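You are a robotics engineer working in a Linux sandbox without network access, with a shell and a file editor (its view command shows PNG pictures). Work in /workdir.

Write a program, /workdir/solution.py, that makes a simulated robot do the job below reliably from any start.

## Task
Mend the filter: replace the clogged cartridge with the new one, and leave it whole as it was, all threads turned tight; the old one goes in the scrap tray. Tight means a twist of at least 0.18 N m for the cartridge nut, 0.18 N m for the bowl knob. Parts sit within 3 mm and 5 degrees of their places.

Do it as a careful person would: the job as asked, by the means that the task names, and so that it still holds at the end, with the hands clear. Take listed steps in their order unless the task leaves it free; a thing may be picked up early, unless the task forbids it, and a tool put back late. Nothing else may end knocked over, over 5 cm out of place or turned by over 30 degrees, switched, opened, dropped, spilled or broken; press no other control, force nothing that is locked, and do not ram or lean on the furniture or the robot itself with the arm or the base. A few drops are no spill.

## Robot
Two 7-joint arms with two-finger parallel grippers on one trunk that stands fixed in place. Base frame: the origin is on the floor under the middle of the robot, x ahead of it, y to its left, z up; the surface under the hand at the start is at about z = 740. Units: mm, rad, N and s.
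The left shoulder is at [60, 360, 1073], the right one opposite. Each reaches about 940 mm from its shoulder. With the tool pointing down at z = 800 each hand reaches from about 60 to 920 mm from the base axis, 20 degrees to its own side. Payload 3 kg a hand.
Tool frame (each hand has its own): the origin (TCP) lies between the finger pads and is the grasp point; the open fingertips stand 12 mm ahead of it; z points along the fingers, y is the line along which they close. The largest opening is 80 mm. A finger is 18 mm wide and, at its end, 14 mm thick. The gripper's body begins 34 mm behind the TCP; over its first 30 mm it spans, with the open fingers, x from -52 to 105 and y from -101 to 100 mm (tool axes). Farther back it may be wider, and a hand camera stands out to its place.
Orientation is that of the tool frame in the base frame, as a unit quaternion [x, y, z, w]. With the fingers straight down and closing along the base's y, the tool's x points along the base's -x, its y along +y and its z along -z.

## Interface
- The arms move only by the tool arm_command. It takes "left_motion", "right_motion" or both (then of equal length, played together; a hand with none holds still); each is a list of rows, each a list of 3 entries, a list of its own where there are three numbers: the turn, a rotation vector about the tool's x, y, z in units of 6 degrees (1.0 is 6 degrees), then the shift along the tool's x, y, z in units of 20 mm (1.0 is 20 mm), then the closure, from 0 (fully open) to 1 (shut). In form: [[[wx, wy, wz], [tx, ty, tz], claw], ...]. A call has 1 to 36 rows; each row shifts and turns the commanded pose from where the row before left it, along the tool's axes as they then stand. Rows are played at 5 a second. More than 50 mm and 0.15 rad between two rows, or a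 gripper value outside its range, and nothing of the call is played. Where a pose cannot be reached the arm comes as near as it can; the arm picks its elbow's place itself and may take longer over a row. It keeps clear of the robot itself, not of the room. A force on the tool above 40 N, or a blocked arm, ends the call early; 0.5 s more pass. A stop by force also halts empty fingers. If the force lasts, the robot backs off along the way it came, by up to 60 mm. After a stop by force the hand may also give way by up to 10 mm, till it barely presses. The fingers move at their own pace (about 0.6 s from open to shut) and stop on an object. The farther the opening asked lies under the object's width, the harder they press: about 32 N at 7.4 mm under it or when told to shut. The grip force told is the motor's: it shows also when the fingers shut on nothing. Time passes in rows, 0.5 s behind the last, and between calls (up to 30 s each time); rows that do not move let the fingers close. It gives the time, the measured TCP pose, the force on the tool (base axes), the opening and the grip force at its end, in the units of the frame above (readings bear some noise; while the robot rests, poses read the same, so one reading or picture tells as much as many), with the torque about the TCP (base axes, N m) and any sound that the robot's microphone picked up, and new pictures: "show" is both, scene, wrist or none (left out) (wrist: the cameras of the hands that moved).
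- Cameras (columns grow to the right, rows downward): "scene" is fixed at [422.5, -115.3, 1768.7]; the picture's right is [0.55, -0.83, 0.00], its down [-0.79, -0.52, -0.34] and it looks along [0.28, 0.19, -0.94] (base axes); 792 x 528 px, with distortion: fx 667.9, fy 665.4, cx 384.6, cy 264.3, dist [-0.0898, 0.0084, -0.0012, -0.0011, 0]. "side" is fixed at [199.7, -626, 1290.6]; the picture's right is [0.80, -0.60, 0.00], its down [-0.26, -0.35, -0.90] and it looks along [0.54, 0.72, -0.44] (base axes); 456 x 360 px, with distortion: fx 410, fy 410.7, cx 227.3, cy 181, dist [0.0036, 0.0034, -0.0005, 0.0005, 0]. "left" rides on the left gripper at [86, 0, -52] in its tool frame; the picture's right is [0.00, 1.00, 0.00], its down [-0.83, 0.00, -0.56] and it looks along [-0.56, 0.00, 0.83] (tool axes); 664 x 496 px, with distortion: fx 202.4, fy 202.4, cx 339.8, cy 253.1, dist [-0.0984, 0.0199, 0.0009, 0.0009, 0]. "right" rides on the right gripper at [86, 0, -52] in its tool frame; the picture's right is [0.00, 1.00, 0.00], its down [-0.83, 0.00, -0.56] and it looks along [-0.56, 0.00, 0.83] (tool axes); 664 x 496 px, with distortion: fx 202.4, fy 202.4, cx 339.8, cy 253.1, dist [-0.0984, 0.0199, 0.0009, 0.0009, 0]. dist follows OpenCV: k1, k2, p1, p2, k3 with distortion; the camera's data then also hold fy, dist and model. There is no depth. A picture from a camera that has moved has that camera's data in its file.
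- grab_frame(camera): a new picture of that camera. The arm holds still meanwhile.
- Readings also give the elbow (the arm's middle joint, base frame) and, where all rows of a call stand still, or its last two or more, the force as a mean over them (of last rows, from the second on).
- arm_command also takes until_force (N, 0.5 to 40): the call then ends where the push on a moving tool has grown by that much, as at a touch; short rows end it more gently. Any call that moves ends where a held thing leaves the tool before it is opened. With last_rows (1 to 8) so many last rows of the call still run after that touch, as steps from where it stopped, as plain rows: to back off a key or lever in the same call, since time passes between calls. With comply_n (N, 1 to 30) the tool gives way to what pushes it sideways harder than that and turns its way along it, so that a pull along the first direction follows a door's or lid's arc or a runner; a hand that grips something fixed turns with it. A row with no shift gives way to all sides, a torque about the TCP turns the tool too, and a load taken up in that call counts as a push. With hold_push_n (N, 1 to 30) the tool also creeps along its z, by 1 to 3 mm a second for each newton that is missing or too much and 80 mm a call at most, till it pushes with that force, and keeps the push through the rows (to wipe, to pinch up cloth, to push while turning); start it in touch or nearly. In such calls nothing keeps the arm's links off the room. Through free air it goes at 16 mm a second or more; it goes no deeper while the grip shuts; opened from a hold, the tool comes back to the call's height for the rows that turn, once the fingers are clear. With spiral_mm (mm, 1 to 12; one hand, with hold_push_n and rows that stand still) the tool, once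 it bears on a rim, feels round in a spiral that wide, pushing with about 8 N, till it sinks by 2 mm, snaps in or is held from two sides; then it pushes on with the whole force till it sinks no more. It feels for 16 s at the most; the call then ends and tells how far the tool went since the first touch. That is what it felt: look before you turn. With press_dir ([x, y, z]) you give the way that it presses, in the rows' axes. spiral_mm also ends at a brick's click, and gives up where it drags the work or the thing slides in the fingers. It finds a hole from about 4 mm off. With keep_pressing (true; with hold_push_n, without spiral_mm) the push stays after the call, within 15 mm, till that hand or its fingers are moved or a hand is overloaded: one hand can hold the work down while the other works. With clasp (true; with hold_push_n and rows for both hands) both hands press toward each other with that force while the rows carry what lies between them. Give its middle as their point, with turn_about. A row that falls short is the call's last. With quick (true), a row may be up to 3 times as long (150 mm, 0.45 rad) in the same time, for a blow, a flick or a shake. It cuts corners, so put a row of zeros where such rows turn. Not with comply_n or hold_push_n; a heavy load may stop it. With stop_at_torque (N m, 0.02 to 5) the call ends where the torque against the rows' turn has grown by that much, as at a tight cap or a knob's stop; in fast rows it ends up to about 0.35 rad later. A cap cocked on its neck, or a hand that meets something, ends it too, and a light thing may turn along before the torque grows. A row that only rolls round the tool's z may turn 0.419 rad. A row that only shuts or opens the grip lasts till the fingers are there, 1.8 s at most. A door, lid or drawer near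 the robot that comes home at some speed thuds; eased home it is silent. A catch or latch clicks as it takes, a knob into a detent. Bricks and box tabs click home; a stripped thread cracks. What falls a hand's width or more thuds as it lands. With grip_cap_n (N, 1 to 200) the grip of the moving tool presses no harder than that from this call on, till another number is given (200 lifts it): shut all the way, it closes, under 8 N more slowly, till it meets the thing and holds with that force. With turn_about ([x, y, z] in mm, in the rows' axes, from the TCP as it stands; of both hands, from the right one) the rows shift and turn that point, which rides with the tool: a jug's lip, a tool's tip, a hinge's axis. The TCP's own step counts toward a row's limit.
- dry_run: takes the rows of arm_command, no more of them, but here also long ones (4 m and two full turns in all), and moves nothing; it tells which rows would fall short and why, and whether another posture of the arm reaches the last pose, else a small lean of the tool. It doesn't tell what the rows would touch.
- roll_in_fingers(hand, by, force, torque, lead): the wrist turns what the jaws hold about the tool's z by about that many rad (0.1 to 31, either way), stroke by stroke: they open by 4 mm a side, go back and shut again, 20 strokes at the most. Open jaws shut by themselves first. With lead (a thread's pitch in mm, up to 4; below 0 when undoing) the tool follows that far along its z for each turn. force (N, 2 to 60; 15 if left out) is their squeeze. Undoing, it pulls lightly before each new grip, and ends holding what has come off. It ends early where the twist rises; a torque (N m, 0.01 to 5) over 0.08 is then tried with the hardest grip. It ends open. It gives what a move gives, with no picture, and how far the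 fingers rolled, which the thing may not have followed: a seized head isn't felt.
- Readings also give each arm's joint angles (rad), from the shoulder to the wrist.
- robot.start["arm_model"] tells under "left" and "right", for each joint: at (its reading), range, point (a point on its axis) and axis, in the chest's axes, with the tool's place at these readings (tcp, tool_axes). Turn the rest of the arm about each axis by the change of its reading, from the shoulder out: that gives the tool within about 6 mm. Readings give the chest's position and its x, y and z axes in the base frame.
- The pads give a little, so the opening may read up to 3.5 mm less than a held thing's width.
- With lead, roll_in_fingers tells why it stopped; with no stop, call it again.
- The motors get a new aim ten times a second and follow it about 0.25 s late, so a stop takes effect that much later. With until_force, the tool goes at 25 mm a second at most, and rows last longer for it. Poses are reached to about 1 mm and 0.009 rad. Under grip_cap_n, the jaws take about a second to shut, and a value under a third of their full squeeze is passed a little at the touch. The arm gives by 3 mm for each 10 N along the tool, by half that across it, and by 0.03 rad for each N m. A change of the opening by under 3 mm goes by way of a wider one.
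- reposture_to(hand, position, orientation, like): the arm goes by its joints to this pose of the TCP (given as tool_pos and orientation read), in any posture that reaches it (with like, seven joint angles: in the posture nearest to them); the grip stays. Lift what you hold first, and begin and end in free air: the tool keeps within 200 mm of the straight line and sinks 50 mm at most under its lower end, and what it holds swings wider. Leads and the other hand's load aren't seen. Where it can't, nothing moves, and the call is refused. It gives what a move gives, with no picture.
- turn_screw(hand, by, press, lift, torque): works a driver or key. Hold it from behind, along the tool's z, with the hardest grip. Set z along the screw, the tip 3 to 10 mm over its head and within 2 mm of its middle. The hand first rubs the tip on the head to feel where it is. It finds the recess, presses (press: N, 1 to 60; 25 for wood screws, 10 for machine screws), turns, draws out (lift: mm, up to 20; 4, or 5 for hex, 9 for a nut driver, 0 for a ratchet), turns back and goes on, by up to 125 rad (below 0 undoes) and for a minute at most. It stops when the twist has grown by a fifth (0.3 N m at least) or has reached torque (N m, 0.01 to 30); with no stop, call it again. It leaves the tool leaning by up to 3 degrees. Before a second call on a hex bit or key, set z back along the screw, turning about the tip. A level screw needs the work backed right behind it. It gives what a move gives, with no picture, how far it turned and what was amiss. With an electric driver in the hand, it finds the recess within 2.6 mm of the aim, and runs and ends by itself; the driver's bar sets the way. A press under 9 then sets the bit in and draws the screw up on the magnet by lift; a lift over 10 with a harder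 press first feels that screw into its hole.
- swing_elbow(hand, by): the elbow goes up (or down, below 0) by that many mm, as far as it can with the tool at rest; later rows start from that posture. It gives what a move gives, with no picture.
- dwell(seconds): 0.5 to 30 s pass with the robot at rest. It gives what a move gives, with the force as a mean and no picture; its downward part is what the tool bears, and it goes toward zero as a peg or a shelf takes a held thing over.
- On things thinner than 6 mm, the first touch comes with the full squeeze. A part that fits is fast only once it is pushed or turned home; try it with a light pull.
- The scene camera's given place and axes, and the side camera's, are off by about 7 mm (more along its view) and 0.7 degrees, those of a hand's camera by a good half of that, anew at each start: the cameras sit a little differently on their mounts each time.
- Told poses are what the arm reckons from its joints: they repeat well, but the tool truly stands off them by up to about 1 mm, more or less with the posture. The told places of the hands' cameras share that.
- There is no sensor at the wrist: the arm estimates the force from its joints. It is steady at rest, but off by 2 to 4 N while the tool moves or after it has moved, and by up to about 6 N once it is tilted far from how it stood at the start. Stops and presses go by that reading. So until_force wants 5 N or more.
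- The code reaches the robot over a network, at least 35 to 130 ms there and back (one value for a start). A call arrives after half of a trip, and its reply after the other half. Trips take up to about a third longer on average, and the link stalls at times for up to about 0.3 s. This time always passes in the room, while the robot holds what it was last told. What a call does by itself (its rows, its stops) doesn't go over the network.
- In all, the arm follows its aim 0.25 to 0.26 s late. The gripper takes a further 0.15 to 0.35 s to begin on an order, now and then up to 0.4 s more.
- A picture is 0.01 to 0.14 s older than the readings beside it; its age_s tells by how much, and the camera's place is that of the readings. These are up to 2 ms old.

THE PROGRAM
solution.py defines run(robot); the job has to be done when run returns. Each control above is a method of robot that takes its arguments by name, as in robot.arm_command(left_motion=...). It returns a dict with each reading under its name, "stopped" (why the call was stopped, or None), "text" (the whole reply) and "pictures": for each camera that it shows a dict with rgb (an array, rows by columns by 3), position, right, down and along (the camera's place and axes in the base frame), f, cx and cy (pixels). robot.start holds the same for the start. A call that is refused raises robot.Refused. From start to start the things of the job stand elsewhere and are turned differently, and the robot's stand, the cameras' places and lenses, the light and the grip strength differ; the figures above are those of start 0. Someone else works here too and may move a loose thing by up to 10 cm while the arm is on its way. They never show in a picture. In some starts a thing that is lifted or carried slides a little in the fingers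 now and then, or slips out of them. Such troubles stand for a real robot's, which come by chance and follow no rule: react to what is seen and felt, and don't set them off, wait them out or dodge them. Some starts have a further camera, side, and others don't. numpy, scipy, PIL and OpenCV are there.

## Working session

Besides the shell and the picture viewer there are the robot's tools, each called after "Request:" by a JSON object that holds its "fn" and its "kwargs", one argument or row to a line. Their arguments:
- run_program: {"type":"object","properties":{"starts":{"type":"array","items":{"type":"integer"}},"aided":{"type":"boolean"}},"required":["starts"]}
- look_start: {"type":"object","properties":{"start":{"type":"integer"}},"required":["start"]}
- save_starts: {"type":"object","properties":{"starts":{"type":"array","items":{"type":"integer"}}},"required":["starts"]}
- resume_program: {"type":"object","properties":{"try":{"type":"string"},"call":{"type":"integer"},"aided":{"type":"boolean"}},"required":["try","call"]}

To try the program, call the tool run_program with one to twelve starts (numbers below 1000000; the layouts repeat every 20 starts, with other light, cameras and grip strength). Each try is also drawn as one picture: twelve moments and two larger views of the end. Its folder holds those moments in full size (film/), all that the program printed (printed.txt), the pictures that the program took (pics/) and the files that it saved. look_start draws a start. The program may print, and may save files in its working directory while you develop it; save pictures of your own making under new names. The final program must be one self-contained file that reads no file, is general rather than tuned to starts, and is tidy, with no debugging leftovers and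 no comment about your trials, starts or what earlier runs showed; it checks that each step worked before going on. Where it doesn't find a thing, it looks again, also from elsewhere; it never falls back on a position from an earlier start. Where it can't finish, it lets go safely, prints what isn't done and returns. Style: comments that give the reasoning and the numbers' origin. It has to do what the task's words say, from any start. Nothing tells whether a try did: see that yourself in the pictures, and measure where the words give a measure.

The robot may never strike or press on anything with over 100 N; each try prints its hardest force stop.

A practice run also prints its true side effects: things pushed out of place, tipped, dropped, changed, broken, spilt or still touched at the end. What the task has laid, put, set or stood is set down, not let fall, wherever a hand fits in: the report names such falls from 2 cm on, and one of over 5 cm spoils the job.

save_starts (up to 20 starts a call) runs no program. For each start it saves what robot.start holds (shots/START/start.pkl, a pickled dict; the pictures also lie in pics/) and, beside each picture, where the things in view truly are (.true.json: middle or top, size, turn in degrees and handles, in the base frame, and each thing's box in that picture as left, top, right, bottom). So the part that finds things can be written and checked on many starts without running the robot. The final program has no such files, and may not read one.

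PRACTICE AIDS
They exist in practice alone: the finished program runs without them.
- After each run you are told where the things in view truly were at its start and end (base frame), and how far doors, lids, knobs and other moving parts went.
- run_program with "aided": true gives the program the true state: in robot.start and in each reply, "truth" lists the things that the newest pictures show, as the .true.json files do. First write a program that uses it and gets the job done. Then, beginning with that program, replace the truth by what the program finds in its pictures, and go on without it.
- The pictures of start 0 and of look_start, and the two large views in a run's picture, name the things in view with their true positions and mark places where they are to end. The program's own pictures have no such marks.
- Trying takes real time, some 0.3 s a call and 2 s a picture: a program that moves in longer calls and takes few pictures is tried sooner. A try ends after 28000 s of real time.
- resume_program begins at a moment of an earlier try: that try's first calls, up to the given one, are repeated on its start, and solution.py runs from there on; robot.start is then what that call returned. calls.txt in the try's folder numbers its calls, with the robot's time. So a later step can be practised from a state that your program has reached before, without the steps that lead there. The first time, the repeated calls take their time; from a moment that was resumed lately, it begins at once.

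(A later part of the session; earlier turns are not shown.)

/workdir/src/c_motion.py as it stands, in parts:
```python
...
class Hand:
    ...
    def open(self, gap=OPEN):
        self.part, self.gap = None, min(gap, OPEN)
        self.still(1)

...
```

```bash
cd /workdir && cat src/d_job.py; ls runs
```

```text
# --------------------------------------------------------------------- the job

OVER = KNOB.seat + KNOB.height + 10      # what is higher clears all that stands on the bench
PALM_CLEAR = STUD_TIP - 34 + 1           # lowest TCP of an upright hand over the stud
TIGHT = 0.18                             # from the task
FIRM = 0.33                              # aimed at, as the wrist's twist reads 0.07 N m off
TRIES = 6


class Job:
    def __init__(self, robot):
        self.robot = robot
        self.left, self.right = Hand(robot, "left"), Hand(robot, "right")
        self.stud = self.tray = None
        self.feet = {}          # where each part stands that is not held
        self.bare = None        # plan of the distance to the nearest thing or edge
        self.room = None        # plan of the distance to the leaflet and the walls

    # ---- looking

    def scene(self):
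        return View(self.robot.grab_frame(camera="scene")["pictures"]["scene"])

    def survey(self):
        """Find the filter, the tray and the new cartridge; failing that, look from elsewhere."""
        views = [View(self.robot.start["pictures"][name]) for name in ("left", "right", "scene")]
        for x, y in ((360, 350), (480, 200), (520, 380)):
            for hand in (self.left, self.right):
                hand.go((np.array([x, y * hand.sign, BENCH + 300]), 0, 0))
            views += [self.left.look(), self.right.look(), self.scene()]
            self.stud = find_filter(views)
            self.tray = next((tray for tray in map(find_tray, views[::-1]) if tray is not None), None)
            if self.stud is None or self.tray is None:
                continue
            new, score = max((find_upright(view, NEW, distances(self.stud) > 70) for view in views[-3:]),
                             key=lambda item: item[1])
            if score > 0.6:
                break
        else:
            raise Trouble("the filter, the tray and the new cartridge were not all found")
        self.feet = {NEW: new}
        self.bare = depth_in(bare_bench(views))
        # What covers the bench more widely than the tray does is the leaflet or a wall.
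        self.room = depth_in(depth_in(self.bare < 10) < 100) - 90

    def measure_filter(self):
        """Find the stud to a fraction of a millimetre, and each camera's mounting with it."""
        hand, grip = self.right, KNOB.seat + KNOB.hold
        self.travel(hand, (at(self.stud, grip + 100), 0, 0))
        views = [hand.look()]
        _, self.stud = calibrate(views, self.stud, 15)
        side = hand.bearing(self.stud) - 1.5
        for yaw, z in ((side + math.pi, grip + 30), (side, grip + 30), (0, grip + 5)):
            hand.go((at(self.stud, grip + 30), yaw, 0), (at(self.stud, z), yaw, 0))
            views.append(hand.look())
        hand.mount, self.stud = calibrate(views, self.stud, 6)
        self.feet.update({part: at(self.stud, part.seat) for part in (OLD, NUT, BOWL, KNOB)})
        # The left hand sees the knob as it will later see the cartridge.
        hand = self.left
        yaw = self.stance(hand, OLD, self.feet[OLD])
        views = []
        for back, z in ((70, grip + 50), (0, grip + 90), (0, grip + 15)):
            self.travel(hand, (at(self.stud, z) + back * level(yaw), yaw, NEW.lean))
            views.append(hand.look())
        hand.mount, _ = calibrate(views, self.stud, 0.01)

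    def on_stud(self, part):
        return part in self.feet and apart(self.feet[part], self.stud) < 12

    def height_on_stud(self, hand, part):
        """Look whether the part sits on the stud: the height of its foot, or None."""
        span = part.thread / 2 + 4
        foot, score = match(hand.look(), part, at(self.stud, part.seat + part.thread / 2), span, UP[None])
        log("on stud", part.name, foot[2] - part.seat, score)
        return foot[2] if score > 0.45 else None

    def locate(self, hand, part):
        """Look for a loose part round where it last stood: someone may have moved it."""
        last = self.feet[part]
        foot, score = find_upright(hand.look(), part, (distances(last) < 130) & (distances(self.stud) > 55))
        log("locate", part.name, foot, score)
        if score < 0.55:
            raise Trouble(f"the {part.name} is not where it stood")
        self.feet[part] = foot
        return apart(foot, last)

    def check_hold(self, hand):
        """Look whether the held part has slid, and allow for it; gives its tilt."""
        part, view = hand.part, hand.look()
        ways = np.array([level(hand.yaw), UP])      # the pads leave it no other
        fits = []
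        for pitch in (-0.3, -0.2, -0.12, -0.06, -0.03, 0, 0.03, 0.06, 0.12, 0.2, 0.3):
            tilt = turn(pitch * hand.axes[:, 1])
            foot, score = match(view, part, hand.position + tilt @ hand.axes @ hand.offset, 8, ways, tilt)
            fits.append((score - 0.3 * abs(pitch), pitch, foot))
        score, pitch, foot = max(fits, key=lambda fit: fit[0])
        same = best_match(view, part, hand.foot + lattice(0.6, 0.3, *np.eye(3)))[1]
        log("hold", part.name, "same", same, "fit", score, pitch, foot - hand.foot, foot)
        if same > 0.88 * score:
            return 0.0
        hand.offset = (foot - hand.position) @ hand.axes
        return pitch

    # ---- finding room

    def crowding(self, part, pose):
        """How much a hand about to grip the part comes within 15 mm of other things."""
        x, y, z = (pose[0] + hand_points(min(OPEN, part.width + 26)) @ facing(*pose[1:]).T).T
        columns = [(self.stud, 80, NEW.seat), (self.tray, 85, TRAY_RIM), (self.stud, 12, STUD_TIP)]
        columns += [(foot, other.radius, foot[2] + other.height) for other, foot in self.feet.items()
                    if other is not part]
        gaps = [np.maximum(np.hypot(x - place[0], y - place[1]) - radius, z - top)
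                for place, radius, top in columns if apart(place, pose[0]) > 12]
        # The leaflet leans back by 1 in 2, and the bench's front edge is no wall.
        gaps.append(read(self.room, np.maximum(x - 0.45 * (z - BENCH), self.stud[0] - 150), y))
        return np.maximum(15 - np.array(gaps), 0).max(1).sum()

    def stance(self, hand, part, foot):
        """The yaw in which the hand reaches a part at this place and has the most room."""
        tcp, easy = foot + part.hold * UP, 0.0
        if part.lean:
            # Far out the fingers point away from the shoulder.  Near by the wrist
            # cannot bend so far, and they point across instead.
            across = np.clip((760 - apart(foot, hand.shoulder)) / 130, 0, 1.3)
            easy = hand.bearing(foot) + math.pi - hand.sign * across

        def cost(yaw):
            return abs(math.remainder(yaw - easy, math.tau)) + abs(yaw - hand.yaw) / 20 \
                + self.crowding(part, (tcp, yaw, part.lean)) / 6

        high = at(tcp, OVER + part.hold)
        self.rest(self.left if hand is self.right else self.right)
        for yaw in sorted(hand.yaws(foot), key=cost):
            # The last pose overdoes the grip's, so that the joints keep some play.
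            if hand.reaches((at(hand.aim, max(hand.aim[2], high[2])), hand.yaw, hand.lean),
                            (high, yaw, part.lean), (tcp - 10 * UP, yaw - 0.08, 1.1 * part.lean),
                            (tcp, yaw + 0.08, part.lean)):
                log("stance", hand.side, part.name, yaw, easy, cost(yaw))
                return yaw
        raise Trouble(f"the {hand.side} hand cannot reach the {part.name}")

    def free_spot(self, part):
        """A place for a part on the bench: near the filter, with room for the hand round it."""
        room = [self.bare - part.radius - 45, distances(self.stud) - 195,
                distances(self.tray) - 125 - part.radius, self.stud[0] - PLAN_X,
                680 - distances(self.right.shoulder), distances(self.right.shoulder) - 330]
        for other, foot in self.feet.items():
            if other is not part and not self.on_stud(other):
                pair = {part, other}
                room.append(distances(foot) - (215 if pair in ({BOWL, NUT}, {BOWL, NEW}) else 140 if NEW in pair else 100))
        cost = distances(self.stud - [0, 60]) + 20 * np.maximum(-np.min(room, 0), 0)
        return np.array([PLAN_X.flat[cost.argmin()], PLAN_Y.flat[cost.argmin()], BENCH])

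    # ---- handling

    def travel(self, hand, pose):
        """Up, across and down to a pose, with the other hand out of the way."""
        self.rest(self.left if hand is self.right else self.right)
        clear = OVER + (hand.position[2] - hand.foot[2] if hand.part else 16)
        if apart(hand.position, pose[0]) < 15 and abs(hand.yaw - pose[1]) + abs(hand.lean - pose[2]) < 0.1:
            return hand.go(pose)
        hand.rise(clear)
        return hand.go((at(pose[0], max(clear, pose[0][2])), *pose[1:]), pose)

    def rest(self, hand):
        """Draw a hand back to before its shoulder."""
        place = np.array([360.0, 350.0 * hand.sign, BENCH + 300])
        if apart(hand.position, place) > 20:
            hand.rise(OVER + 30)
            hand.go((place, np.clip(hand.yaw, -1.2, 1.2), 0), (place, 0, 0))

    def carrying(self, hand, foot, yaw):
        """The pose that puts the held part's foot at a place."""
        return foot - facing(yaw, hand.part.lean) @ hand.offset, yaw, hand.part.lean

    def reach_down(self, hand, part, yaw):
        """Bring the open fingers from above to either side of a part."""
        foot = self.feet[part]
        grip = foot + part.hold * UP
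        if self.on_stud(part) and not part.lean:
            grip[2] = max(grip[2], PALM_CLEAR)
        if hand.feel((grip, yaw, part.lean), step=5) and hand.position[2] > grip[2] + 3:
            raise Trouble(f"the fingers met something on the way to the {part.name}")

    def hover(self, hand, part, yaw, over=22):
        """Bring the open hand over a part, where its camera sees it well."""
        hand.gap = min(OPEN, part.width + 26)
        self.travel(hand, (self.feet[part] + (part.height + over) * UP, yaw, part.lean))

    def grip(self, hand, part):
        """Shut the fingers on a standing part, and see where it is in them."""
        hand.shut(part)
        foot = self.feet.pop(part)
        seen, score = match(hand.look(), part, at(hand.position, foot[2]), 5)
        log("grip", part.name, seen, seen - foot, score)
        hand.part, hand.offset = part, (seen - hand.position) @ hand.axes

    def pick_up(self, hand, part):
        """Take a part that stands on the bench."""
        yaw = self.stance(hand, part, self.feet[part])
        self.hover(hand, part, yaw, over=150)
        for _ in range(TRIES):
            moved = self.locate(hand, part)
            if moved > 15:
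                yaw = self.stance(hand, part, self.feet[part])
            elif hand.position[2] < BENCH + part.height + 30:
                break
            self.hover(hand, part, yaw)
        self.reach_down(hand, part, yaw)
        self.grip(hand, part)
        hand.rise(hand.position[2] + 20, step=10)

    def lower(self, hand, foot, yaw):
        """Lower the held part till it bears, at most to 10 mm under a place."""
        goal = self.carrying(hand, foot - 10 * UP, yaw)
        touched = hand.feel(goal)
        # The force estimate can feign a touch; a true one comes again at once.
        while touched and hand.foot[2] > foot[2] + 2.5:
            before = hand.position[2]
            touched = hand.feel(goal)
            if hand.position[2] > before - 1.5:
                break
        log("lower", hand.part.name, touched, hand.foot - foot)
        return touched

    def let_go(self, hand, foot):
        part = hand.part
        hand.open(part.width + 26)
        self.feet[part] = foot
        hand.rise(foot[2] + part.height + 22, step=15)

    def set_down(self, hand, spot):
        """Stand the held part on the bench or in the tray."""
        part = hand.part
        yaw = self.stance(hand, part, spot)
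        self.travel(hand, self.carrying(hand, spot + 25 * UP, yaw))
        self.check_hold(hand)
        if not self.lower(hand, spot, yaw):
            raise Trouble(f"the {part.name} finds nothing to stand on")
        self.let_go(hand, at(hand.foot, spot[2]))

    def unscrew(self, hand, part):
        """Undo a thread, two turns at a time, till the part is held free of it."""
        for _ in range(8):
            self.reach_down(hand, part, hand.yaw)
            rolled, why = hand.roll(by=-2 * math.tau, force=30, torque=0.7, lead=-PITCH)
            if "still held" in why:
                return
            risen = self.feet[part][2] - part.seat - rolled / math.tau * PITCH
            self.feet[part] = at(self.stud, part.seat + min(risen, part.thread))
        raise Trouble(f"the {part.name} does not come off its thread")

    def lift_off(self, hand, part):
        """Take the topmost part off the stud."""
        yaw = self.stance(hand, part, self.feet[part])
        self.hover(hand, part, yaw)
        z = self.height_on_stud(hand, part)
        if z is None:
            raise Trouble(f"the {part.name} is not on the stud")
        if part.thread:
            self.unscrew(hand, part)
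            # Rest it on the thread's start, where its height is known, and grip it anew.
            self.feet[part] = at(self.stud, part.seat + part.thread)
            hand.feel((self.feet[part] + (part.hold - 3) * UP, hand.yaw, 0), step=2)
            hand.open(part.width + 26)
            hand.go((at(self.stud, hand.position[2] + 4), yaw, 0))
        self.reach_down(hand, part, yaw)
        self.grip(hand, part)
        hand.rise(hand.position[2] + 10, step=2.5)
        hand.rise(hand.position[2] + OVER - hand.foot[2], step=12)

    def slip_on(self, hand):
        """Lower the held part over the stud, on to its seat or the start of its thread."""
        part = hand.part
        home = at(self.stud, part.seat + part.thread)
        yaw = self.stance(hand, part, home)
        self.travel(hand, self.carrying(hand, at(home, OVER), yaw))
        if abs(self.check_hold(hand)) > 0.1:
            raise Trouble(f"the {part.name} has tilted in the fingers")
        for _ in range(3):
            hand.go(self.carrying(hand, at(home, STUD_TIP + 12), yaw))
            self.lower(hand, home, yaw)
            if hand.foot[2] > home[2] + 2.5:
                hand.still(2, hold_push_n=8, spiral_mm=4, press_dir=(-UP @ hand.axes).tolist())
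                self.lower(hand, at(hand.foot, home[2]), yaw)
            self.check_hold(hand)
            if hand.foot[2] < home[2] + 2.5:
                return self.let_go(hand, home)
            hand.rise(hand.position[2] + STUD_TIP + 12 - hand.foot[2], step=8)
        raise Trouble(f"the {part.name} does not go down over the stud")

    def screw_on(self, hand, part):
        """Run a part down its thread and turn it tight."""
        turns, why = 0.0, ""
        while not why and turns < part.thread / PITCH + 3:
            self.reach_down(hand, part, hand.yaw)
            rolled, why = hand.roll(by=2.5 * math.tau, force=25, torque=0.3, lead=PITCH)
            turns += rolled / math.tau
            self.feet[part] = at(self.stud, part.seat + max(part.thread - turns * PITCH, 0))
        log("turns", part.name, turns, why)
        self.feet[part] = at(self.stud, part.seat)
        yaw = hand.bearing(self.stud)
        self.hover(hand, part, yaw)
        z = self.height_on_stud(hand, part)
        if z is None or z > part.seat + 2:
            raise Trouble(f"the {part.name} has not run down to its seat")
        # Stepwise, since the twist reads true only at rest.  The flats slip by
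        # every 0.5 rad, so a longer turn would bring no more.
        self.reach_down(hand, part, yaw)
        free = []
        for _ in range(6):
            hand.go((hand.aim, hand.yaw - 0.04, 0))
            free.append(hand.twist)
        log("free", free)
        hand.shut(part)
        slack, twists = np.mean(free), [0.0, 0.0]
        while len(twists) < 18 and np.mean(twists[-2:]) < FIRM:
            hand.go((hand.aim, hand.yaw - 0.04, 0))
            twists.append(hand.twist - slack)
        log("twists", part.name, np.round(twists, 2))
        hand.open(part.width + 26)
        hand.rise(part.seat + part.height + 22)
        if np.convolve(twists, [0.5, 0.5]).max() < TIGHT:
            log(f"WARN the {part.name} does not get tight")

    # ---- the steps

    def take_off(self, part):
        self.lift_off(self.right, part)
        self.set_down(self.right, self.free_spot(part))
        self.locate(self.right, part)

    def scrap(self):
        hand = self.right
        self.lift_off(hand, OLD)
        yaw = self.stance(hand, OLD, at(self.tray, TRAY_FLOOR))
        self.travel(hand, (at(self.tray, OVER + OLD.hold) + 100 * level(yaw), yaw, OLD.lean))
        tray = find_tray(hand.look())
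        log("tray", tray, self.tray)
        if tray is not None:
            self.tray = tray
        self.set_down(hand, at(self.tray, TRAY_FLOOR))

    def put_on(self, hand, part):
        self.pick_up(hand, part)
        self.slip_on(hand)
        self.height_on_stud(hand, part)
        if part.thread:
            self.screw_on(hand, part)


def run(robot):
    job = Job(robot)
    try:
        job.survey()
        job.measure_filter()
        log("stud", job.stud, job.right.mount, job.left.mount)
        for part in (KNOB, BOWL, NUT):
            job.take_off(part)
        job.scrap()
        job.put_on(job.left, NEW)
        for part in (NUT, BOWL, KNOB):
            job.put_on(job.right, part)
        job.rest(job.right)
        print(" " * 3000, "DONE")
    except Trouble as trouble:
        print("NOT DONE:", trouble)
        for hand in (job.left, job.right):
            hand.look()
            job.rest(hand)
        job.scene(), job.left.look(), job.right.look()
        print(" " * 3000, "NOT DONE:", trouble)
002_start0
003_start0
004_start0
005_start0
006_start0
007_start0
008_start0
009_start0
010_start0
011_start0
012_start0
012_start1
013_start10
013_start12
013_start13
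013_start18
013_start2
013_start3
013_start4
013_start5
013_start6
013_start7
013_start8
013_start9
```

View /workdir/runs/013_start3/film.png

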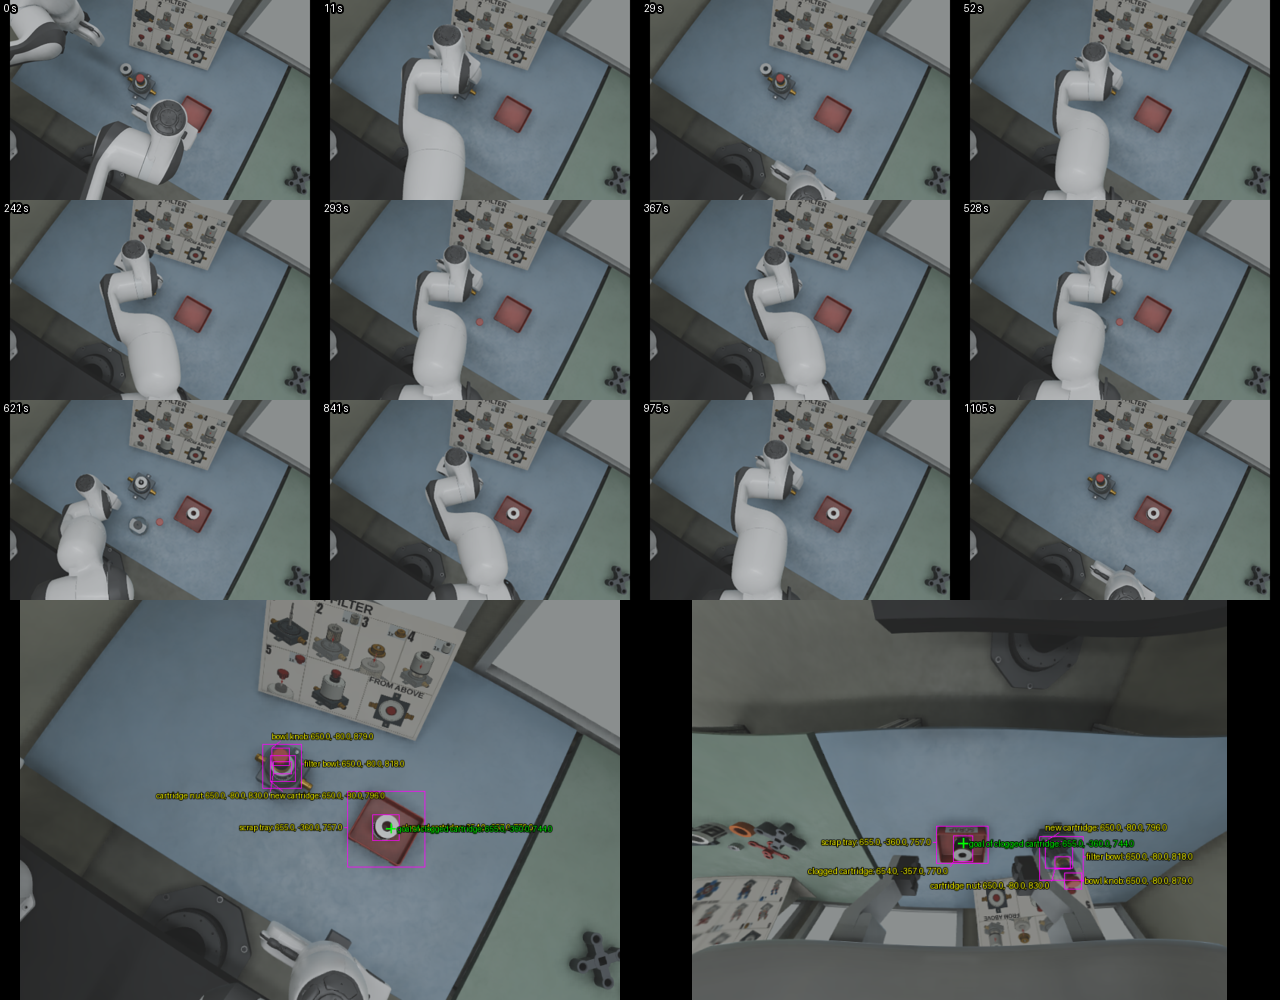

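```bash
cd /workdir && ls runs/013_start3 runs/013_start3/film; cat runs/013_start3/printed.txt | cut -c1-260 | head -150
```

```text
runs/013_start3:
calls.txt
film
film.png
pics
printed.txt
solution.py

runs/013_start3/film:
00_0s.png
01_11s.png
02_29s.png
03_52s.png
04_242s.png
05_293s.png
06_367s.png
07_528s.png
08_621s.png
09_841s.png
10_975s.png
11_1105s.png
        T: new cartridge [677.0, 25.0, 766.0] yaw 155.0 tilt 0 ; filter bowl [650.0, -80.0, 818.0] yaw -90.0 tilt 0 ; cartridge nut [650.0, -80.0, 830.0] yaw -90.0 tilt 0 ; bowl knob [650.0, -80.0, 879.0] yaw -90.0 tilt 0 ; clogged cartridge [650.0, -80.0, 796
1 [3.1] arm_ [12] l p [359.7, 350.1, 1039.5] yl 0.00 -0.002 F [2.3, -0.2, -0.4] Mz -0.11 op 80.0 0.1 q67 [1.082, 0.094] 
2 [5.0] arm_ [6] r p [360.2, -350.2, 1039.6] yl -0.00 0.000 F [0.1, -1.8, -0.1] Mz 0.01 op 80.0 0.0 q67 [1.08, 0.044] 
3 grab_frame ['left']
4 grab_frame ['right']
5 grab_frame ['scene']
6 [10.7] arm_ [15] r p [644.5, -73.7, 985.1] yl 0.00 0.002 F [-0.2, -0.9, 0.4] Mz 0.03 op 80.0 0.1 q67 [0.997, 0.52] 
        T: filter leaflet [941.0, -93.0, 873.0] yaw -78.0 tilt 0
7 grab_frame ['right']
8 [15.1] arm_ [18] r p [649.4, -81.4, 916.2] yl 2.08 0.003 F [-0.5, -1.0, 0.0] Mz 0.1 op 80.0 0.1 q67 [0.885, -1.429] 
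9 grab_frame ['right']
10 [20.9] arm_ [26] r p [649.2, -81.4, 916.0] yl -1.06 0.004 F [1.6, -1.8, -0.2] Mz -0.09 op 80.0 0.0 q67 [0.846, 1.485] 
11 grab_frame ['right']
12 [23.6] arm_ [10] r p [649.4, -81.5, 890.6] yl -0.00 0.000 F [0.0, -1.2, 1.4] Mz -0.12 op 80.0 0.0 q67 [0.806, 0.503] 
13 grab_frame ['right']
14 [25.0] arm_ [2] r p [649.4, -81.6, 931.3] yl -0.00 0.000 F [0.7, -0.5, 0.3] Mz -0.13 op 80.0 0.0 q67 [0.883, 0.497] 
15 [28.6] arm_ [15] r p [360.5, -350.0, 1039.9] yl -0.00 -0.002 F [-0.3, -1.0, -0.7] Mz -0.06 op 80.0 0.0 q67 [1.08, 0.066] 
   ## stance left clogged cartridge -3.94 2.32 0.64
17 [35.7] arm_ [32] l p [600.3, -31.4, 933.6] yl 2.34 0.696 F [0.3, 0.2, 1.6] Mz -0.06 op 80.0 0.0 q67 [-0.091, -2.45] 
18 grab_frame ['left']
19 [37.2] arm_ [4] l p [649.6, -80.3, 974.9] yl 2.34 0.697 F [-0.3, -1.3, -0.2] Mz 0.13 op 80.0 0.1 q67 [0.155, -2.677] 
20 grab_frame ['left']
21 [38.5] arm_ [3] l p [649.4, -81.0, 900.0] yl 2.34 0.708 F [-0.2, -1.3, 1.1] Mz 0.05 op 80.0 0.1 q67 [-0.014, -2.496] 
22 grab_frame ['left']
   ## stud [649.78 -80.84] [-0.23  0.28  1.8  -0.    0.    0.  ] [ 2.41  1.75 -3.01  0.    0.    0.  ]
23 [39.7] arm_ [2] l p [649.9, -80.8, 932.1] yl 2.34 0.704 F [-0.8, 0.2, -0.6] Mz -0.05 op 80.0 0.0 q67 [0.056, -2.578] 
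24 [46.7] arm_ [32] l p [358.9, 349.2, 1040.2] yl 0.01 0.004 F [1.4, -0.6, 0.7] Mz -0.12 op 80.0 0.1 q67 [1.108, -0.134] 
   ## stance right bowl knob 0.04 0.0 0.04
26 [50.4] arm_ [15] r p [649.7, -80.4, 913.8] yl 0.04 0.004 F [-0.5, -1.9, 0.7] Mz -0.08 op 59.2 0.1 q67 [0.859, 0.469] 
27 grab_frame ['right']
   ## on stud bowl knob 0.15 0.72
28 [52.2] arm_ [6, 7.0] r p [649.4, -80.5, 885.1] yl 0.04 -0.004 F [-0.1, -2.2, 1.2] Mz 0.09 op 59.2 0.2 q67 [0.792, 0.476] 
29 [108.2] roll ['right', -12.57, 30, 0.7, -1.0] r p [649.2, -80.5, 887.0] yl -3.10 0.006 F [-0.3, -0.4, 0.4] Mz -0.1 op 50.8 0.2 q67 [0.86, -2.442] fingers rolled: -12.566 | strokes: 5
        T: bowl knob [650.0, -80.0, 881.0] yaw -90.0 tilt 0 rel [0.8, 0.5, -6.0]
30 [109.0] arm_ [1, 7.0] r p [649.7, -81.4, 886.7] yl -3.10 -0.004 F [0.0, -1.0, 0.7] Mz -0.07 op 50.8 0.2 q67 [0.874, -2.445] 
31 [175.8] roll ['right', -12.57, 30, 0.7, -1.0] r p [649.7, -80.7, 889.1] yl -3.09 -0.010 F [-0.5, 0.1, -1.1] Mz -0.14 op 51.2 0.0 q67 [0.892, -2.457] fingers rolled: -12.566 | strokes: 5
        T: bowl knob [650.0, -80.0, 883.0] yaw -91.0 tilt 0 rel [0.3, 0.7, -6.1]
32 [176.6] arm_ [1, 7.0] r p [649.6, -80.7, 889.1] yl -3.09 -0.004 F [-0.3, -0.6, -1.3] Mz -0.14 op 51.2 0.0 q67 [0.878, -2.456] 
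33 [242.3] roll ['right', -12.57, 30, 0.7, -1.0] r p [649.6, -80.5, 890.5] yl -3.08 -0.010 F [1.2, 1.2, -0.4] Mz -0.11 op 50.8 0.1 q67 [0.897, -2.466] fingers rolled: -12.566 | strokes: 5
        T: bowl knob [650.0, -80.0, 885.0] yaw -93.0 tilt 0 rel [0.4, 0.5, -5.5]
34 [243.1] arm_ [1, 7.0] r p [649.4, -80.5, 890.6] yl -3.08 0.002 F [1.2, 0.1, 0.1] Mz -0.07 op 50.8 0.0 q67 [0.869, -2.47] 
35 [262.6] roll ['right', -12.57, 30, 0.7, -1.0] r p [649.5, -81.5, 897.2] yl -2.04 0.007 F [-0.2, -1.2, 0.2] Mz -0.23 op 32.8 28.0 q67 [0.929, -3.437] fingers rolled: -4.189 | strokes: 2 | stopped: it has come off its thread and is still held
        T: bowl knob [650.0, -80.0, 891.0] yaw 147.0 tilt 1 rel [0.5, 1.5, -6.2]
36 [264.2] arm_ [5, 7.0] r p [649.5, -81.0, 891.3] yl -2.04 0.006 F [-0.9, -1.3, 0.8] Mz 0.06 op 32.8 41.1 q67 [0.922, -3.431] stopped in row 5 (right hand): TOUCH
        T: bowl knob [650.0, -80.0, 885.0] yaw 147.0 tilt 0 rel [0.5, 1.0, -6.3]
37 [265.5] arm_ [1] r p [649.4, -81.0, 891.3] yl -2.04 0.006 F [-0.7, -1.3, 1.2] Mz 0.03 op 58.8 0.1 q67 [0.922, -3.431] 
38 [272.7] arm_ [33] r p [649.4, -80.6, 894.7] yl 0.05 0.002 F [1.0, -0.5, 0.3] Mz -0.07 op 58.8 0.1 q67 [0.82, 0.433] 
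39 [273.5] arm_ [1, 7.0] r p [649.7, -81.6, 891.4] yl 0.04 -0.004 F [-0.6, 0.0, 0.9] Mz -0.03 op 58.8 0.0 q67 [0.801, 0.438] 
40 [274.6] arm_ [1] r p [649.9, -80.8, 891.6] yl 0.04 -0.006 F [-0.8, 1.4, 0.9] Mz -0.04 op 32.8 42.1 q67 [0.801, 0.436] 
41 grab_frame ['right']
   ## grip bowl knob [649.5 -80.6 872.3] [-0.28  0.24  0.  ] 0.39
42 [276.3] arm_ [5] r p [650.1, -81.2, 900.6] yl 0.04 -0.006 F [-0.3, -1.9, -1.0] Mz -0.18 op 32.8 42.4 q67 [0.819, 0.436] 
        T: bowl knob [650.0, -80.0, 894.0] yaw 147.0 tilt 0 rel [-0.1, 1.2, -6.6]
43 [277.2] arm_ [2] r p [650.0, -81.1, 921.3] yl 0.04 -0.006 F [-0.7, -0.7, -0.3] Mz -0.21 op 32.8 42.0 q67 [0.859, 0.435] 
        T: bowl knob [650.0, -80.0, 915.0] yaw 147.0 tilt 0 rel [0.0, 1.1, -6.3]
   ## stance right bowl knob 0.03 0.0 0.03
45 [280.5] arm_ [12] r p [542.4, -244.4, 783.5] yl 0.03 0.004 F [-0.1, -1.0, 1.8] Mz 0.02 op 32.8 41.7 q67 [0.335, 0.206] 
        T: bowl knob [543.0, -243.0, 777.0] yaw 147.0 tilt 1 rel [0.6, 1.4, -6.5]
46 grab_frame ['right']
   ## hold bowl knob same 0.56 fit 0.57 0 [ 2.    0.07 -1.2 ] [ 543.81 -243.98  763.01]
47 [283.4] arm_ [12, 7.0] r p [542.5, -244.4, 760.1] yl 0.03 0.004 F [-0.5, -1.2, 2.3] Mz 0.02 op 32.8 42.0 q67 [0.286, 0.206] stopped in row 11 (right hand): TOUCH
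        T: bowl knob [543.0, -243.0, 753.0] yaw 147.0 tilt 1 rel [0.5, 1.4, -7.1]
   ## lower bowl knob True [-0.09 -0.04  0.81]
48 [284.6] arm_ [1] r p [542.5, -244.4, 760.1] yl 0.03 0.004 F [-0.4, -1.2, 2.0] Mz 0.0 op 58.8 0.0 q67 [0.286, 0.206] 
        T: bowl knob [543.0, -243.0, 753.0] yaw 147.0 tilt 0 rel [0.5, 1.4, -7.1]
49 [285.5] arm_ [2] r p [541.8, -244.0, 787.7] yl 0.03 0.000 F [0.1, -1.5, -1.2] Mz -0.07 op 58.8 0.0 q67 [0.34, 0.218] 
50 grab_frame ['right']
   ## locate bowl knob [ 542.8 -244.4  740. ] 0.75
   ## stance right filter bowl 0.04 0.0 0.04
52 [287.5] arm_ [5] r p [541.3, -244.0, 917.6] yl 0.03 0.000 F [-0.1, -1.8, 1.0] Mz -0.18 op 63.6 0.2 q67 [0.649, 0.209] 
53 [289.9] arm_ [9] r p [648.8, -80.2, 887.2] yl 0.04 0.004 F [0.1, -0.1, 0.7] Mz 0.11 op 63.6 0.0 q67 [0.806, 0.443] 
54 grab_frame ['right']
   ## on stud filter bowl 0.2 0.58
55 [291.6] arm_ [5, 7.0] r p [649.8, -80.7, 864.5] yl 0.04 -0.000 F [-0.8, -1.0, 1.6] Mz 0.11 op 63.6 0.0 q67 [0.754, 0.435] 
56 [293.4] arm_ [1] r p [649.8, -80.7, 864.4] yl 0.04 -0.000 F [-0.2, -1.2, 1.7] Mz 0.05 op 37.6 42.3 q67 [0.752, 0.435] 
57 grab_frame ['right']
   ## grip filter bowl [650.  -80.3 770. ] [0.22 0.54 0.  ] 0.45
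58 [295.1] arm_ [5] r p [649.2, -80.6, 874.0] yl 0.04 -0.004 F [0.9, -1.6, -0.7] Mz -0.2 op 37.6 41.7 q67 [0.77, 0.442] 
        T: filter bowl [649.0, -80.0, 828.0] yaw -90.0 tilt 0 rel [-0.2, 0.6, -46.0]
59 [297.9] arm_ [11] r p [648.9, -80.3, 996.0] yl 0.04 -0.004 F [-0.1, -2.0, 0.3] Mz -0.28 op 37.6 42.3 q67 [1.011, 0.429] 
        T: filter bowl [649.0, -80.0, 950.0] yaw -90.0 tilt 0 rel [0.1, 0.3, -46.0]
   ## stance right filter bowl 0.03 0.0 0.03
61 [300.9] arm_ [12] r p [476.2, -170.4, 860.1] yl 0.03 0.002 F [0.8, -1.4, -0.5] Mz -0.03 op 37.6 42.4 q67 [0.464, 0.422] 
        T: filter bowl [477.0, -170.0, 814.0] yaw -90.0 tilt 1 rel [0.8, 0.4, -46.1]
62 grab_frame ['right']
   ## hold filter bowl same 0.66 fit 0.64 0 [-0.6  -0.02  0.8 ] [ 475.63 -170.97  766.5 ]
63 [303.9] arm_ [12, 7.0] r p [476.6, -170.4, 834.7] yl 0.03 0.002 F [-0.4, -1.6, 0.2] Mz 0.0 op 37.6 41.9 q67 [0.398, 0.433] stopped in row 11 (right hand): TOUCH
        T: filter bowl [477.0, -170.0, 788.0] yaw -90.0 tilt 1 rel [0.4, 0.4, -46.7]
   ## lower filter bowl True [ 0.62 -0.76  0.3 ]
64 [305.1] arm_ [1] r p [476.5, -170.4, 834.7] yl 0.03 0.002 F [-1.2, -2.1, 0.8] Mz -0.02 op 63.6 0.1 q67 [0.398, 0.435] 
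        T: filter bowl [477.0, -170.0, 788.0] yaw -90.0 tilt 0 rel [0.5, 0.4, -46.7]
65 [306.1] arm_ [2] r p [476.1, -171.0, 858.0] yl 0.03 0.004 F [-0.6, -1.5, -0.6] Mz -0.3 op 63.6 0.1 q67 [0.456, 0.403] 
66 grab_frame ['right']
   ## locate filter bowl [ 476.2 -171.   740. ] 0.66
   ## stance right cartridge nut 0.04 0.0 0.04
68 [307.9] arm_ [2] r p [476.0, -170.6, 917.5] yl 0.03 -0.002 F [0.4, -0.9, -0.6] Mz -0.14 op 53.6 0.1 q67 [0.618, 0.396] 
69 [310.5] arm_ [9] r p [650.1, -81.8, 860.2] yl 0.03 -0.002 F [-0.4, -1.0, 0.3] Mz 0.08 op 53.6 0.1 q67 [0.75, 0.459] 
70 grab_frame ['right']
   ## on stud cartridge nut 0.15 0.8
71 [311.9] arm_ [4, 7.0] r p [649.7, -81.3, 844.2] yl 0.03 -0.002 F [-0.7, -1.5, -0.1] Mz 0.02 op 53.6 0.1 q67 [0.723, 0.463] 
72 [366.7] roll ['right', -12.57, 30, 0.7, -1.0] r p [649.5, -80.6, 845.7] yl -3.11 -0.004 F [0.0, -2.3, -0.1] Mz -0.08 op 43.6 0.0 q67 [0.827, -2.391] fingers rolled: -12.566 | strokes: 5
        T: cartridge nut [650.0, -80.0, 832.0] yaw -103.0 tilt 0 rel [0.5, 0.6, -13.7]
73 [367.5] arm_ [1, 7.0] r p [649.3, -80.5, 844.4] yl -3.11 0.006 F [0.2, -2.4, 0.0] Mz -0.03 op 43.6 0.0 q67 [0.812, -2.386] 
74 [432.8] roll ['right', -12.57, 30, 0.7, -1.0] r p [650.0, -80.5, 846.0] yl -3.11 -0.004 F [0.0, -1.1, -0.8] Mz -0.23 op 42.8 0.2 q67 [0.819, -2.4] fingers rolled: -12.566 | strokes: 5
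        T: cartridge nut [650.0, -80.0, 834.0] yaw -104.0 tilt 0 rel [0.0, 0.5, -12.0]
75 [433.6] arm_ [1, 7.0] r p [650.1, -80.6, 844.2] yl -3.11 -0.004 F [-0.3, -0.6, 0.5] Mz -0.1 op 42.8 0.1 q67 [0.815, -2.4] 
76 [498.4] roll ['right', -12.57, 30, 0.7, -1.0] r p [649.7, -80.5, 845.3] yl -3.11 0.000 F [-0.4, -1.4, 0.1] Mz -0.02 op 42.8 0.0 q67 [0.812, -2.402] fingers rolled: -12.566 | strokes: 5
        T: cartridge nut [650.0, -80.0, 836.0] yaw -103.0 tilt 0 rel [0.3, 0.5, -9.3]
77 [499.2] arm_ [1, 7.0] r p [649.7, -80.5, 845.3] yl -3.11 0.000 F [-0.4, -1.4, 0.2] Mz -0.02 op 42.8 0.0 q67 [0.812, -2.402] 
78 [518.1] roll ['right', -12.57, 30, 0.7, -1.0] r p [649.7, -80.6, 850.6] yl -2.05 -0.002 F [0.8, -1.6, 0.9] Mz -0.14 op 28.0 25.4 q67 [0.887, -3.362] fingers rolled: -4.189 | strokes: 2 | stopped: it has come off its thread and is still held
        T: cartridge nut [650.0, -80.0, 841.0] yaw 137.0 tilt 0 rel [0.3, 0.6, -9.6]
79 [519.7] arm_ [5, 7.0] r p [649.7, -80.6, 845.1] yl -2.05 -0.004 F [-2.9, -2.2, 4.2] Mz -0.04 op 27.6 41.2 q67 [0.88, -3.36] 
        T: cartridge nut [650.0, -80.0, 836.0] yaw 137.0 tilt 0 rel [0.3, 0.6, -9.1]
80 [521.2] arm_ [1] r p [649.7, -80.6, 845.1] yl -2.05 -0.004 F [-1.4, -1.4, 0.0] Mz -0.02 op 53.6 0.1 q67 [0.88, -3.358] 
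81 [528.4] arm_ [33] r p [650.3, -80.5, 845.9] yl 0.04 -0.002 F [-0.5, -0.1, 1.0] Mz 0.0 op 53.6 0.2 q67 [0.719, 0.419] 
82 [529.2] arm_ [1, 7.0] r p [648.7, -80.6, 843.3] yl 0.04 0.002 F [0.6, -2.0, 0.0] Mz 0.15 op 53.6 0.1 q67 [0.723, 0.421] 
83 [530.4] arm_ [1] r p [649.4, -80.9, 843.8] yl 0.04 0.000 F [-0.7, -3.3, 0.8] Mz 0.03 op 27.6 42.1 q67 [0.723, 0.421] 
84 grab_frame ['right']
   ## grip cartridge nut [648.8 -80.7 828.3] [-0.98  0.14  0.  ] 0.67
85 [531.8] arm_ [4] r p [648.7, -80.5, 852.7] yl 0.04 -0.000 F [-1.0, -1.3, -1.3] Mz -0.23 op 27.6 41.7 q67 [0.738, 0.421] 
        T: cartridge nut [650.0, -79.0, 845.0] yaw 137.0 tilt 0 rel [1.3, 1.5, -7.7]
86 [533.6] arm_ [6] r p [649.2, -80.7, 917.8] yl 0.04 -0.000 F [-0.4, -1.0, -2.1] Mz -0.18 op 27.6 42.0 q67 [0.857, 0.415] 
        T: cartridge nut [650.0, -80.0, 910.0] yaw 137.0 tilt 0 rel [0.8, 0.7, -7.8]
   ## stance right cartridge nut 0.04 0.0 0.04
88 [536.7] arm_ [12] r p [500.7, 44.1, 780.7] yl 0.04 -0.002 F [-0.6, -1.5, -1.8] Mz 0.0 op 27.6 42.5 q67 [0.511, 0.773] 
        T: cartridge nut [501.0, 45.0, 772.0] yaw 137.0 tilt 0 rel [0.3, 0.9, -8.7]
89 grab_frame ['right']
   ## hold cartridge nut same 0.72 fit 0.73 0 [ 2.    0.08 -1.4 ] [502.13  44.42 763.8 ]
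90 [539.7] arm_ [12, 7.0] r p [501.2, 44.1, 756.2] yl 0.04 -0.000 F [0.4, -2.4, 0.7] Mz 0.01 op 27.6 42.8 q67 [0.475, 0.784] stopped in row 11 (right hand): TOUCH
        T: cartridge nut [502.0, 45.0, 748.0] yaw 137.0 tilt 0 rel [0.8, 0.9, -8.2]
   ## lower cartridge nut True [0.6  0.34 0.7 ]
91 [540.9] arm_ [1] r p [501.2, 44.1, 756.2] yl 0.04 -0.000 F [0.3, -2.1, 0.9] Mz -0.01 op 53.6 0.0 q67 [0.475, 0.784] 
92 [541.9] arm_ [2] r p [501.2, 43.6, 777.4] yl 0.04 -0.000 F [-0.3, -2.8, -0.2] Mz -0.18 op 53.6 0.2 q67 [0.508, 0.78] 
93 grab_frame ['right']
   ## locate cartridge nut [503.4  44.  740. ] 0.85
   ## stance right clogged cartridge -1.46 4.41 0.49
95 [543.9] arm_ [5] r p [501.6, 43.6, 918.0] yl 0.04 -0.000 F [-0.4, -0.6, -0.3] Mz -0.1 op 79.6 0.1 q67 [0.771, 0.747] 
96 [547.7] arm_ [16] r p [650.0, -81.0, 844.4] yl -1.46 0.703 F [-2.0, -1.8, 1.3] Mz -0.15 op 79.6 0.0 q67 [0.777, 1.019] 
97 grab_frame ['right']
   ## on stud clogged cartridge -2.0 0.78
98 [549.7] arm_ [7, 7.0] r p [650.1, -81.0, 811.9] yl -1.46 0.704 F [-1.2, -1.8, 1.8] Mz 0.03 op 79.6 0.0 q67 [0.744, 0.976] 
99 [551.6] arm_ [1] r p [650.0, -80.9, 811.7] yl -1.46 0.701 F [-1.0, -2.1, 1.8] Mz -0.02 op 54.4 42.0 q67 [0.747, 0.976] 
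100 grab_frame ['right']
   ## grip clogged cartridge [650.6 -81.7 770. ] [ 0.82 -0.86  0.  ] 0.66
101 [553.1] arm_ [4] r p [650.3, -80.8, 822.0] yl -1.46 0.701 F [0.5, -1.3, 0.0] Mz -0.16 op 54.4 42.1 q67 [0.757, 0.99] 
        T: clogged cartridge [650.0, -80.0, 807.0] yaw -90.0 tilt 0 rel [-0.3, 0.8, -15.0]
102 [556.0] arm_ [11] r p [649.8, -81.6, 943.3] yl -1.46 0.701 F [-0.2, -0.4, -1.4] Mz -0.16 op 54.4 41.8 q67 [0.894, 1.166] 
        T: clogged cartridge [650.0, -80.0, 928.0] yaw -90.0 tilt 0 rel [0.2, 1.6, -15.3]
   ## stance right clogged cartridge -1.78 4.46 0.06
104 [559.5] arm_ [14] r p [622.8, -444.2, 945.4] yl -1.78 0.697 F [-0.2, 0.1, -0.1] Mz -0.02 op 54.4 42.5 q67 [1.087, 0.909] 
```

```bash
cd /workdir && for s in 5 7 12; do echo == $s; grep -v '^ *$' runs/013_start$s/printed.txt | grep -n -B9 -A8 -m1 -E "left the tool|NOT DONE" | cut -c1-330; done
```

```text
== 5
141-   ## on stud clogged cartridge -0.2 0.79
142-98 [555.8] arm_ [7, 7.0] r p [698.9, -79.5, 811.3] yl -2.37 0.701 F [-0.5, 0.2, 0.6] Mz -0.06 op 80.0 0.0 q67 [-0.208, -2.674] 
143-99 [557.5] arm_ [1] r p [698.9, -79.5, 811.2] yl -2.37 0.701 F [-0.7, 0.7, 1.5] Mz -0.05 op 54.4 38.9 q67 [-0.208, -2.676] 
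144-100 grab_frame ['right']
145-   ## grip clogged cartridge [698.7 -80.1 770. ] [-0.58  0.17  0.  ] 0.78
146-101 [559.0] arm_ [4] r p [699.1, -80.2, 821.1] yl -2.37 0.701 F [0.2, 0.8, -1.6] Mz -0.07 op 54.4 39.0 q67 [-0.182, -2.681] 
147-        T: clogged cartridge [700.0, -80.0, 806.0] yaw -90.0 tilt 0 rel [0.9, 0.2, -15.1]
148-102 [561.3] arm_ [11] r p [698.8, -80.4, 878.1] yl -2.38 0.682 F [-1.1, -1.5, -0.7] Mz 0.11 op 5.4 38.7 q67 [0.003, -2.784] stops so far: 1, the hardest at 58 N | stopped in row 9 (right hand): the force on the tool passed its limit at 58 N (the readings are from after the stop); the commanded pose is now the measured one
149-        T: clogged cartridge [700.0, -80.0, 796.0] yaw -88.0 tilt 0
150:NOT DONE: the clogged cartridge has slipped out of the fingers
151-103 grab_frame ['left']
152-104 grab_frame ['right']
153-105 [562.5] arm_ [2] r p [698.8, -80.3, 878.1] yl -2.37 0.673 F [0.2, -1.0, -0.9] Mz -0.18 op 5.4 39.1 q67 [0.017, -2.793] stops so far: 2, the hardest at 58 N | stopped in row 2 (right hand): the force on the tool passed its limit at 42 N (the readings are from after the stop); the commanded pose is now the measured one
154-CRASH Traceback (most recent call last):
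155-  File "solution.py", line 864, in run
156-    job.scrap()
157-    ~~~~~~~~~^^
158-  File "solution.py", line 839, in scrap
== 7
206-139 [604.1] arm_ [5] r p [545.6, 35.1, 778.0] yl -0.02 0.000 F [-0.4, -0.1, 2.3] Mz 0.15 op 53.4 0.1 q67 [0.827, 0.129] 
207-140 grab_frame ['right']
208-   ## locate cartridge nut [544.8  36.8 740. ] 0.87
209-141 [606.1] arm_ [5, 7.0] r p [544.7, 36.3, 756.6] yl -0.02 0.000 F [1.3, -0.9, 1.6] Mz 0.24 op 53.4 0.0 q67 [0.805, 0.119] 
210-142 [608.0] arm_ [1] r p [544.8, 36.4, 756.7] yl -0.02 0.002 F [-0.2, 0.1, 1.7] Mz -0.05 op 28.5 32.7 q67 [0.812, 0.124] 
211-143 grab_frame ['right']
212-   ## grip cartridge nut [544.6  36.4 740. ] [-0.2 -0.4  0. ] 0.73
213-144 [609.1] arm_ [2] r p [544.3, 36.0, 776.9] yl -0.02 -0.000 F [0.6, 0.5, 0.5] Mz 0.02 op 18.7 0.1 q67 [0.834, 0.133] 
214-        T: cartridge nut [543.0, 36.0, 748.0] yaw 143.0 tilt 0 rel [-1.3, 0.0, -28.9]
215:NOT DONE: the cartridge nut has slipped out of the fingers
216-145 grab_frame ['left']
217-        T: cartridge nut [544.0, 36.0, 748.0] yaw 143.0 tilt 0
218-146 grab_frame ['right']
219-147 [610.3] arm_ [6] r p [544.5, 36.3, 781.1] yl -0.02 -0.002 F [-0.9, -0.5, 1.5] Mz -0.13 op 0.0 25.6 q67 [0.84, 0.133] stopped in row 2 (right hand): the held thing left the tool; the commanded pose is now the measured one
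220-CRASH Traceback (most recent call last):
221-  File "solution.py", line 867, in run
222-    job.put_on(job.right, part)
223-    ~~~~~~~~~~^^^^^^^^^^^^^^^^^
== 12
208-   ## locate cartridge nut [387.8  76.  740. ] 0.88
209-141 [620.9] arm_ [5, 7.0] r p [388.1, 75.8, 757.3] yl 0.02 0.002 F [-1.5, -3.4, -0.6] Mz 0.21 op 53.6 0.1 q67 [0.391, 1.14] 
210-142 [622.1] arm_ [1] r p [388.1, 75.7, 757.4] yl 0.02 0.002 F [-2.4, -1.7, -1.4] Mz 0.16 op 27.6 35.0 q67 [0.391, 1.14] 
211-143 grab_frame ['right']
212-   ## grip cartridge nut [386.7  75.3 740. ] [-1.1 -0.7  0. ] 0.75
213-144 [623.4] arm_ [3] r p [388.2, 76.8, 776.8] yl 0.02 0.000 F [-0.2, -1.8, -3.4] Mz -0.07 op 27.6 35.0 q67 [0.433, 1.129] 
214-        T: cartridge nut [387.0, 77.0, 768.0] yaw 169.0 tilt 0 rel [-1.2, 0.2, -8.8]
215-        T: cartridge nut [387.0, 77.0, 768.0] yaw 168.0 tilt 0
216-   ## stance right cartridge nut -0.01 0.0 0.01
217:146 [625.4] arm_ [5] r p [387.6, 76.2, 920.0] yl 0.02 0.000 F [-1.8, -0.4, -0.2] Mz 0.04 op 0.0 27.0 q67 [0.717, 0.993] stopped in row 5 (right hand): the held thing left the tool; the commanded pose is now the measured one
218-        T: cartridge nut [385.0, 75.0, 748.0] yaw 167.0 tilt 0
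219-NOT DONE: the cartridge nut has slipped out of the fingers
220-147 grab_frame ['left']
221-148 grab_frame ['right']
222-149 [626.5] arm_ [1] r p [387.7, 75.8, 932.0] yl 0.02 -0.000 F [-0.6, -0.4, -2.5] Mz -0.06 op 0.0 26.6 q67 [0.733, 0.976] 
223-150 [630.2] arm_ [16] r p [361.0, -350.0, 1039.6] yl 0.00 -0.004 F [-2.3, -1.6, 0.2] Mz -0.02 op 0.0 26.8 q67 [1.079, 0.106] 
224-151 grab_frame ['scene']
225-152 grab_frame ['left']
```

```bash
cd /workdir && python3 - <<'E'
import json,glob,numpy as np
for n in range(20):
    d={}
    for f in glob.glob(f'shots/{n}/pics/*.true.json'):
        t=json.load(open(f))
        t=t if isinstance(t,list) else t.get('things',t)
        for x in t:
            if 'centre' in x: d[x['name']]=x
    c=d['new cartridge']['centre']; k=d['bowl knob']['centre']
    print(n,'stud',k[:2],'new',c[:2],'rel',np.round(np.array(c[:2])-k[:2]),'dR %.0f dL %.0f'%(np.hypot(c[0]-60,c[1]+360),np.hypot(c[0]-60,c[1]-360)),'studR %.0f'%np.hypot(k[0]-60,k[1]+360),'leaf',d.get('filter leaflet',{}).get('centre'),d.get('filter leaflet',{}).get('yaw'))
print(d.keys())
E
```

```text
0 stud [700.0, 20.0] new [702.0, 300.0] rel [  2. 280.] dR 921 dL 645 studR 744 leaf [957.0, -31.0, 873.0] -80.0
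1 stud [650.0, -80.0] new [595.0, 28.0] rel [-55. 108.] dR 661 dL 630 studR 653 leaf None None
2 stud [650.0, -80.0] new [699.0, 123.0] rel [ 49. 203.] dR 801 dL 682 studR 653 leaf None None
3 stud [650.0, -80.0] new [677.0, 25.0] rel [ 27. 105.] dR 727 dL 702 studR 653 leaf None None
4 stud [600.0, -30.0] new [587.0, 195.0] rel [-13. 225.] dR 765 dL 552 studR 633 leaf [877.0, -72.0, 873.0] -88.0
5 stud [700.0, -80.0] new [649.0, 105.0] rel [-51. 185.] dR 750 dL 642 studR 699 leaf None None
6 stud [750.0, 20.0] new [820.0, 229.0] rel [ 70. 209.] dR 962 dL 771 studR 788 leaf None None
7 stud [700.0, -80.0] new [763.0, 67.0] rel [ 63. 147.] dR 823 dL 762 studR 699 leaf None None
8 stud [750.0, -80.0] new [698.0, 46.0] rel [-52. 126.] dR 756 dL 711 studR 745 leaf None None
9 stud [550.0, 70.0] new [515.0, 290.0] rel [-35. 220.] dR 793 dL 460 studR 652 leaf [804.0, -9.0, 873.0] -97.0
10 stud [650.0, 20.0] new [595.0, 359.0] rel [-55. 339.] dR 896 dL 535 studR 702 leaf None None
11 stud [600.0, 20.0] new [498.0, 187.0] rel [-102.  167.] dR 701 dL 471 studR 660 leaf None None
12 stud [550.0, -30.0] new [649.0, 87.0] rel [ 99. 117.] dR 739 dL 649 studR 591 leaf None None
13 stud [550.0, -80.0] new [462.0, -31.0] rel [-88.  49.] dR 519 dL 561 studR 564 leaf None None
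14 stud [650.0, -80.0] new [688.0, 51.0] rel [ 38. 131.] dR 751 dL 700 studR 653 leaf None None
15 stud [550.0, 20.0] new [455.0, 135.0] rel [-95. 115.] dR 633 dL 455 studR 620 leaf [891.0, 132.0, 873.0] -95.0
16 stud [750.0, -80.0] new [694.0, 176.0] rel [-56. 256.] dR 830 dL 660 studR 745 leaf None None
17 stud [700.0, 20.0] new [738.0, 132.0] rel [ 38. 112.] dR 838 dL 715 studR 744 leaf None None
18 stud [700.0, 70.0] new [551.0, 126.0] rel [-149.   56.] dR 691 dL 544 studR 771 leaf None None
19 stud [700.0, 20.0] new [756.0, 216.0] rel [ 56. 196.] dR 903 dL 711 studR 744 leaf None None
dict_keys(['new cartridge', 'filter bowl', 'cartridge nut', 'bowl knob', 'clogged cartridge', 'scrap tray'])
```

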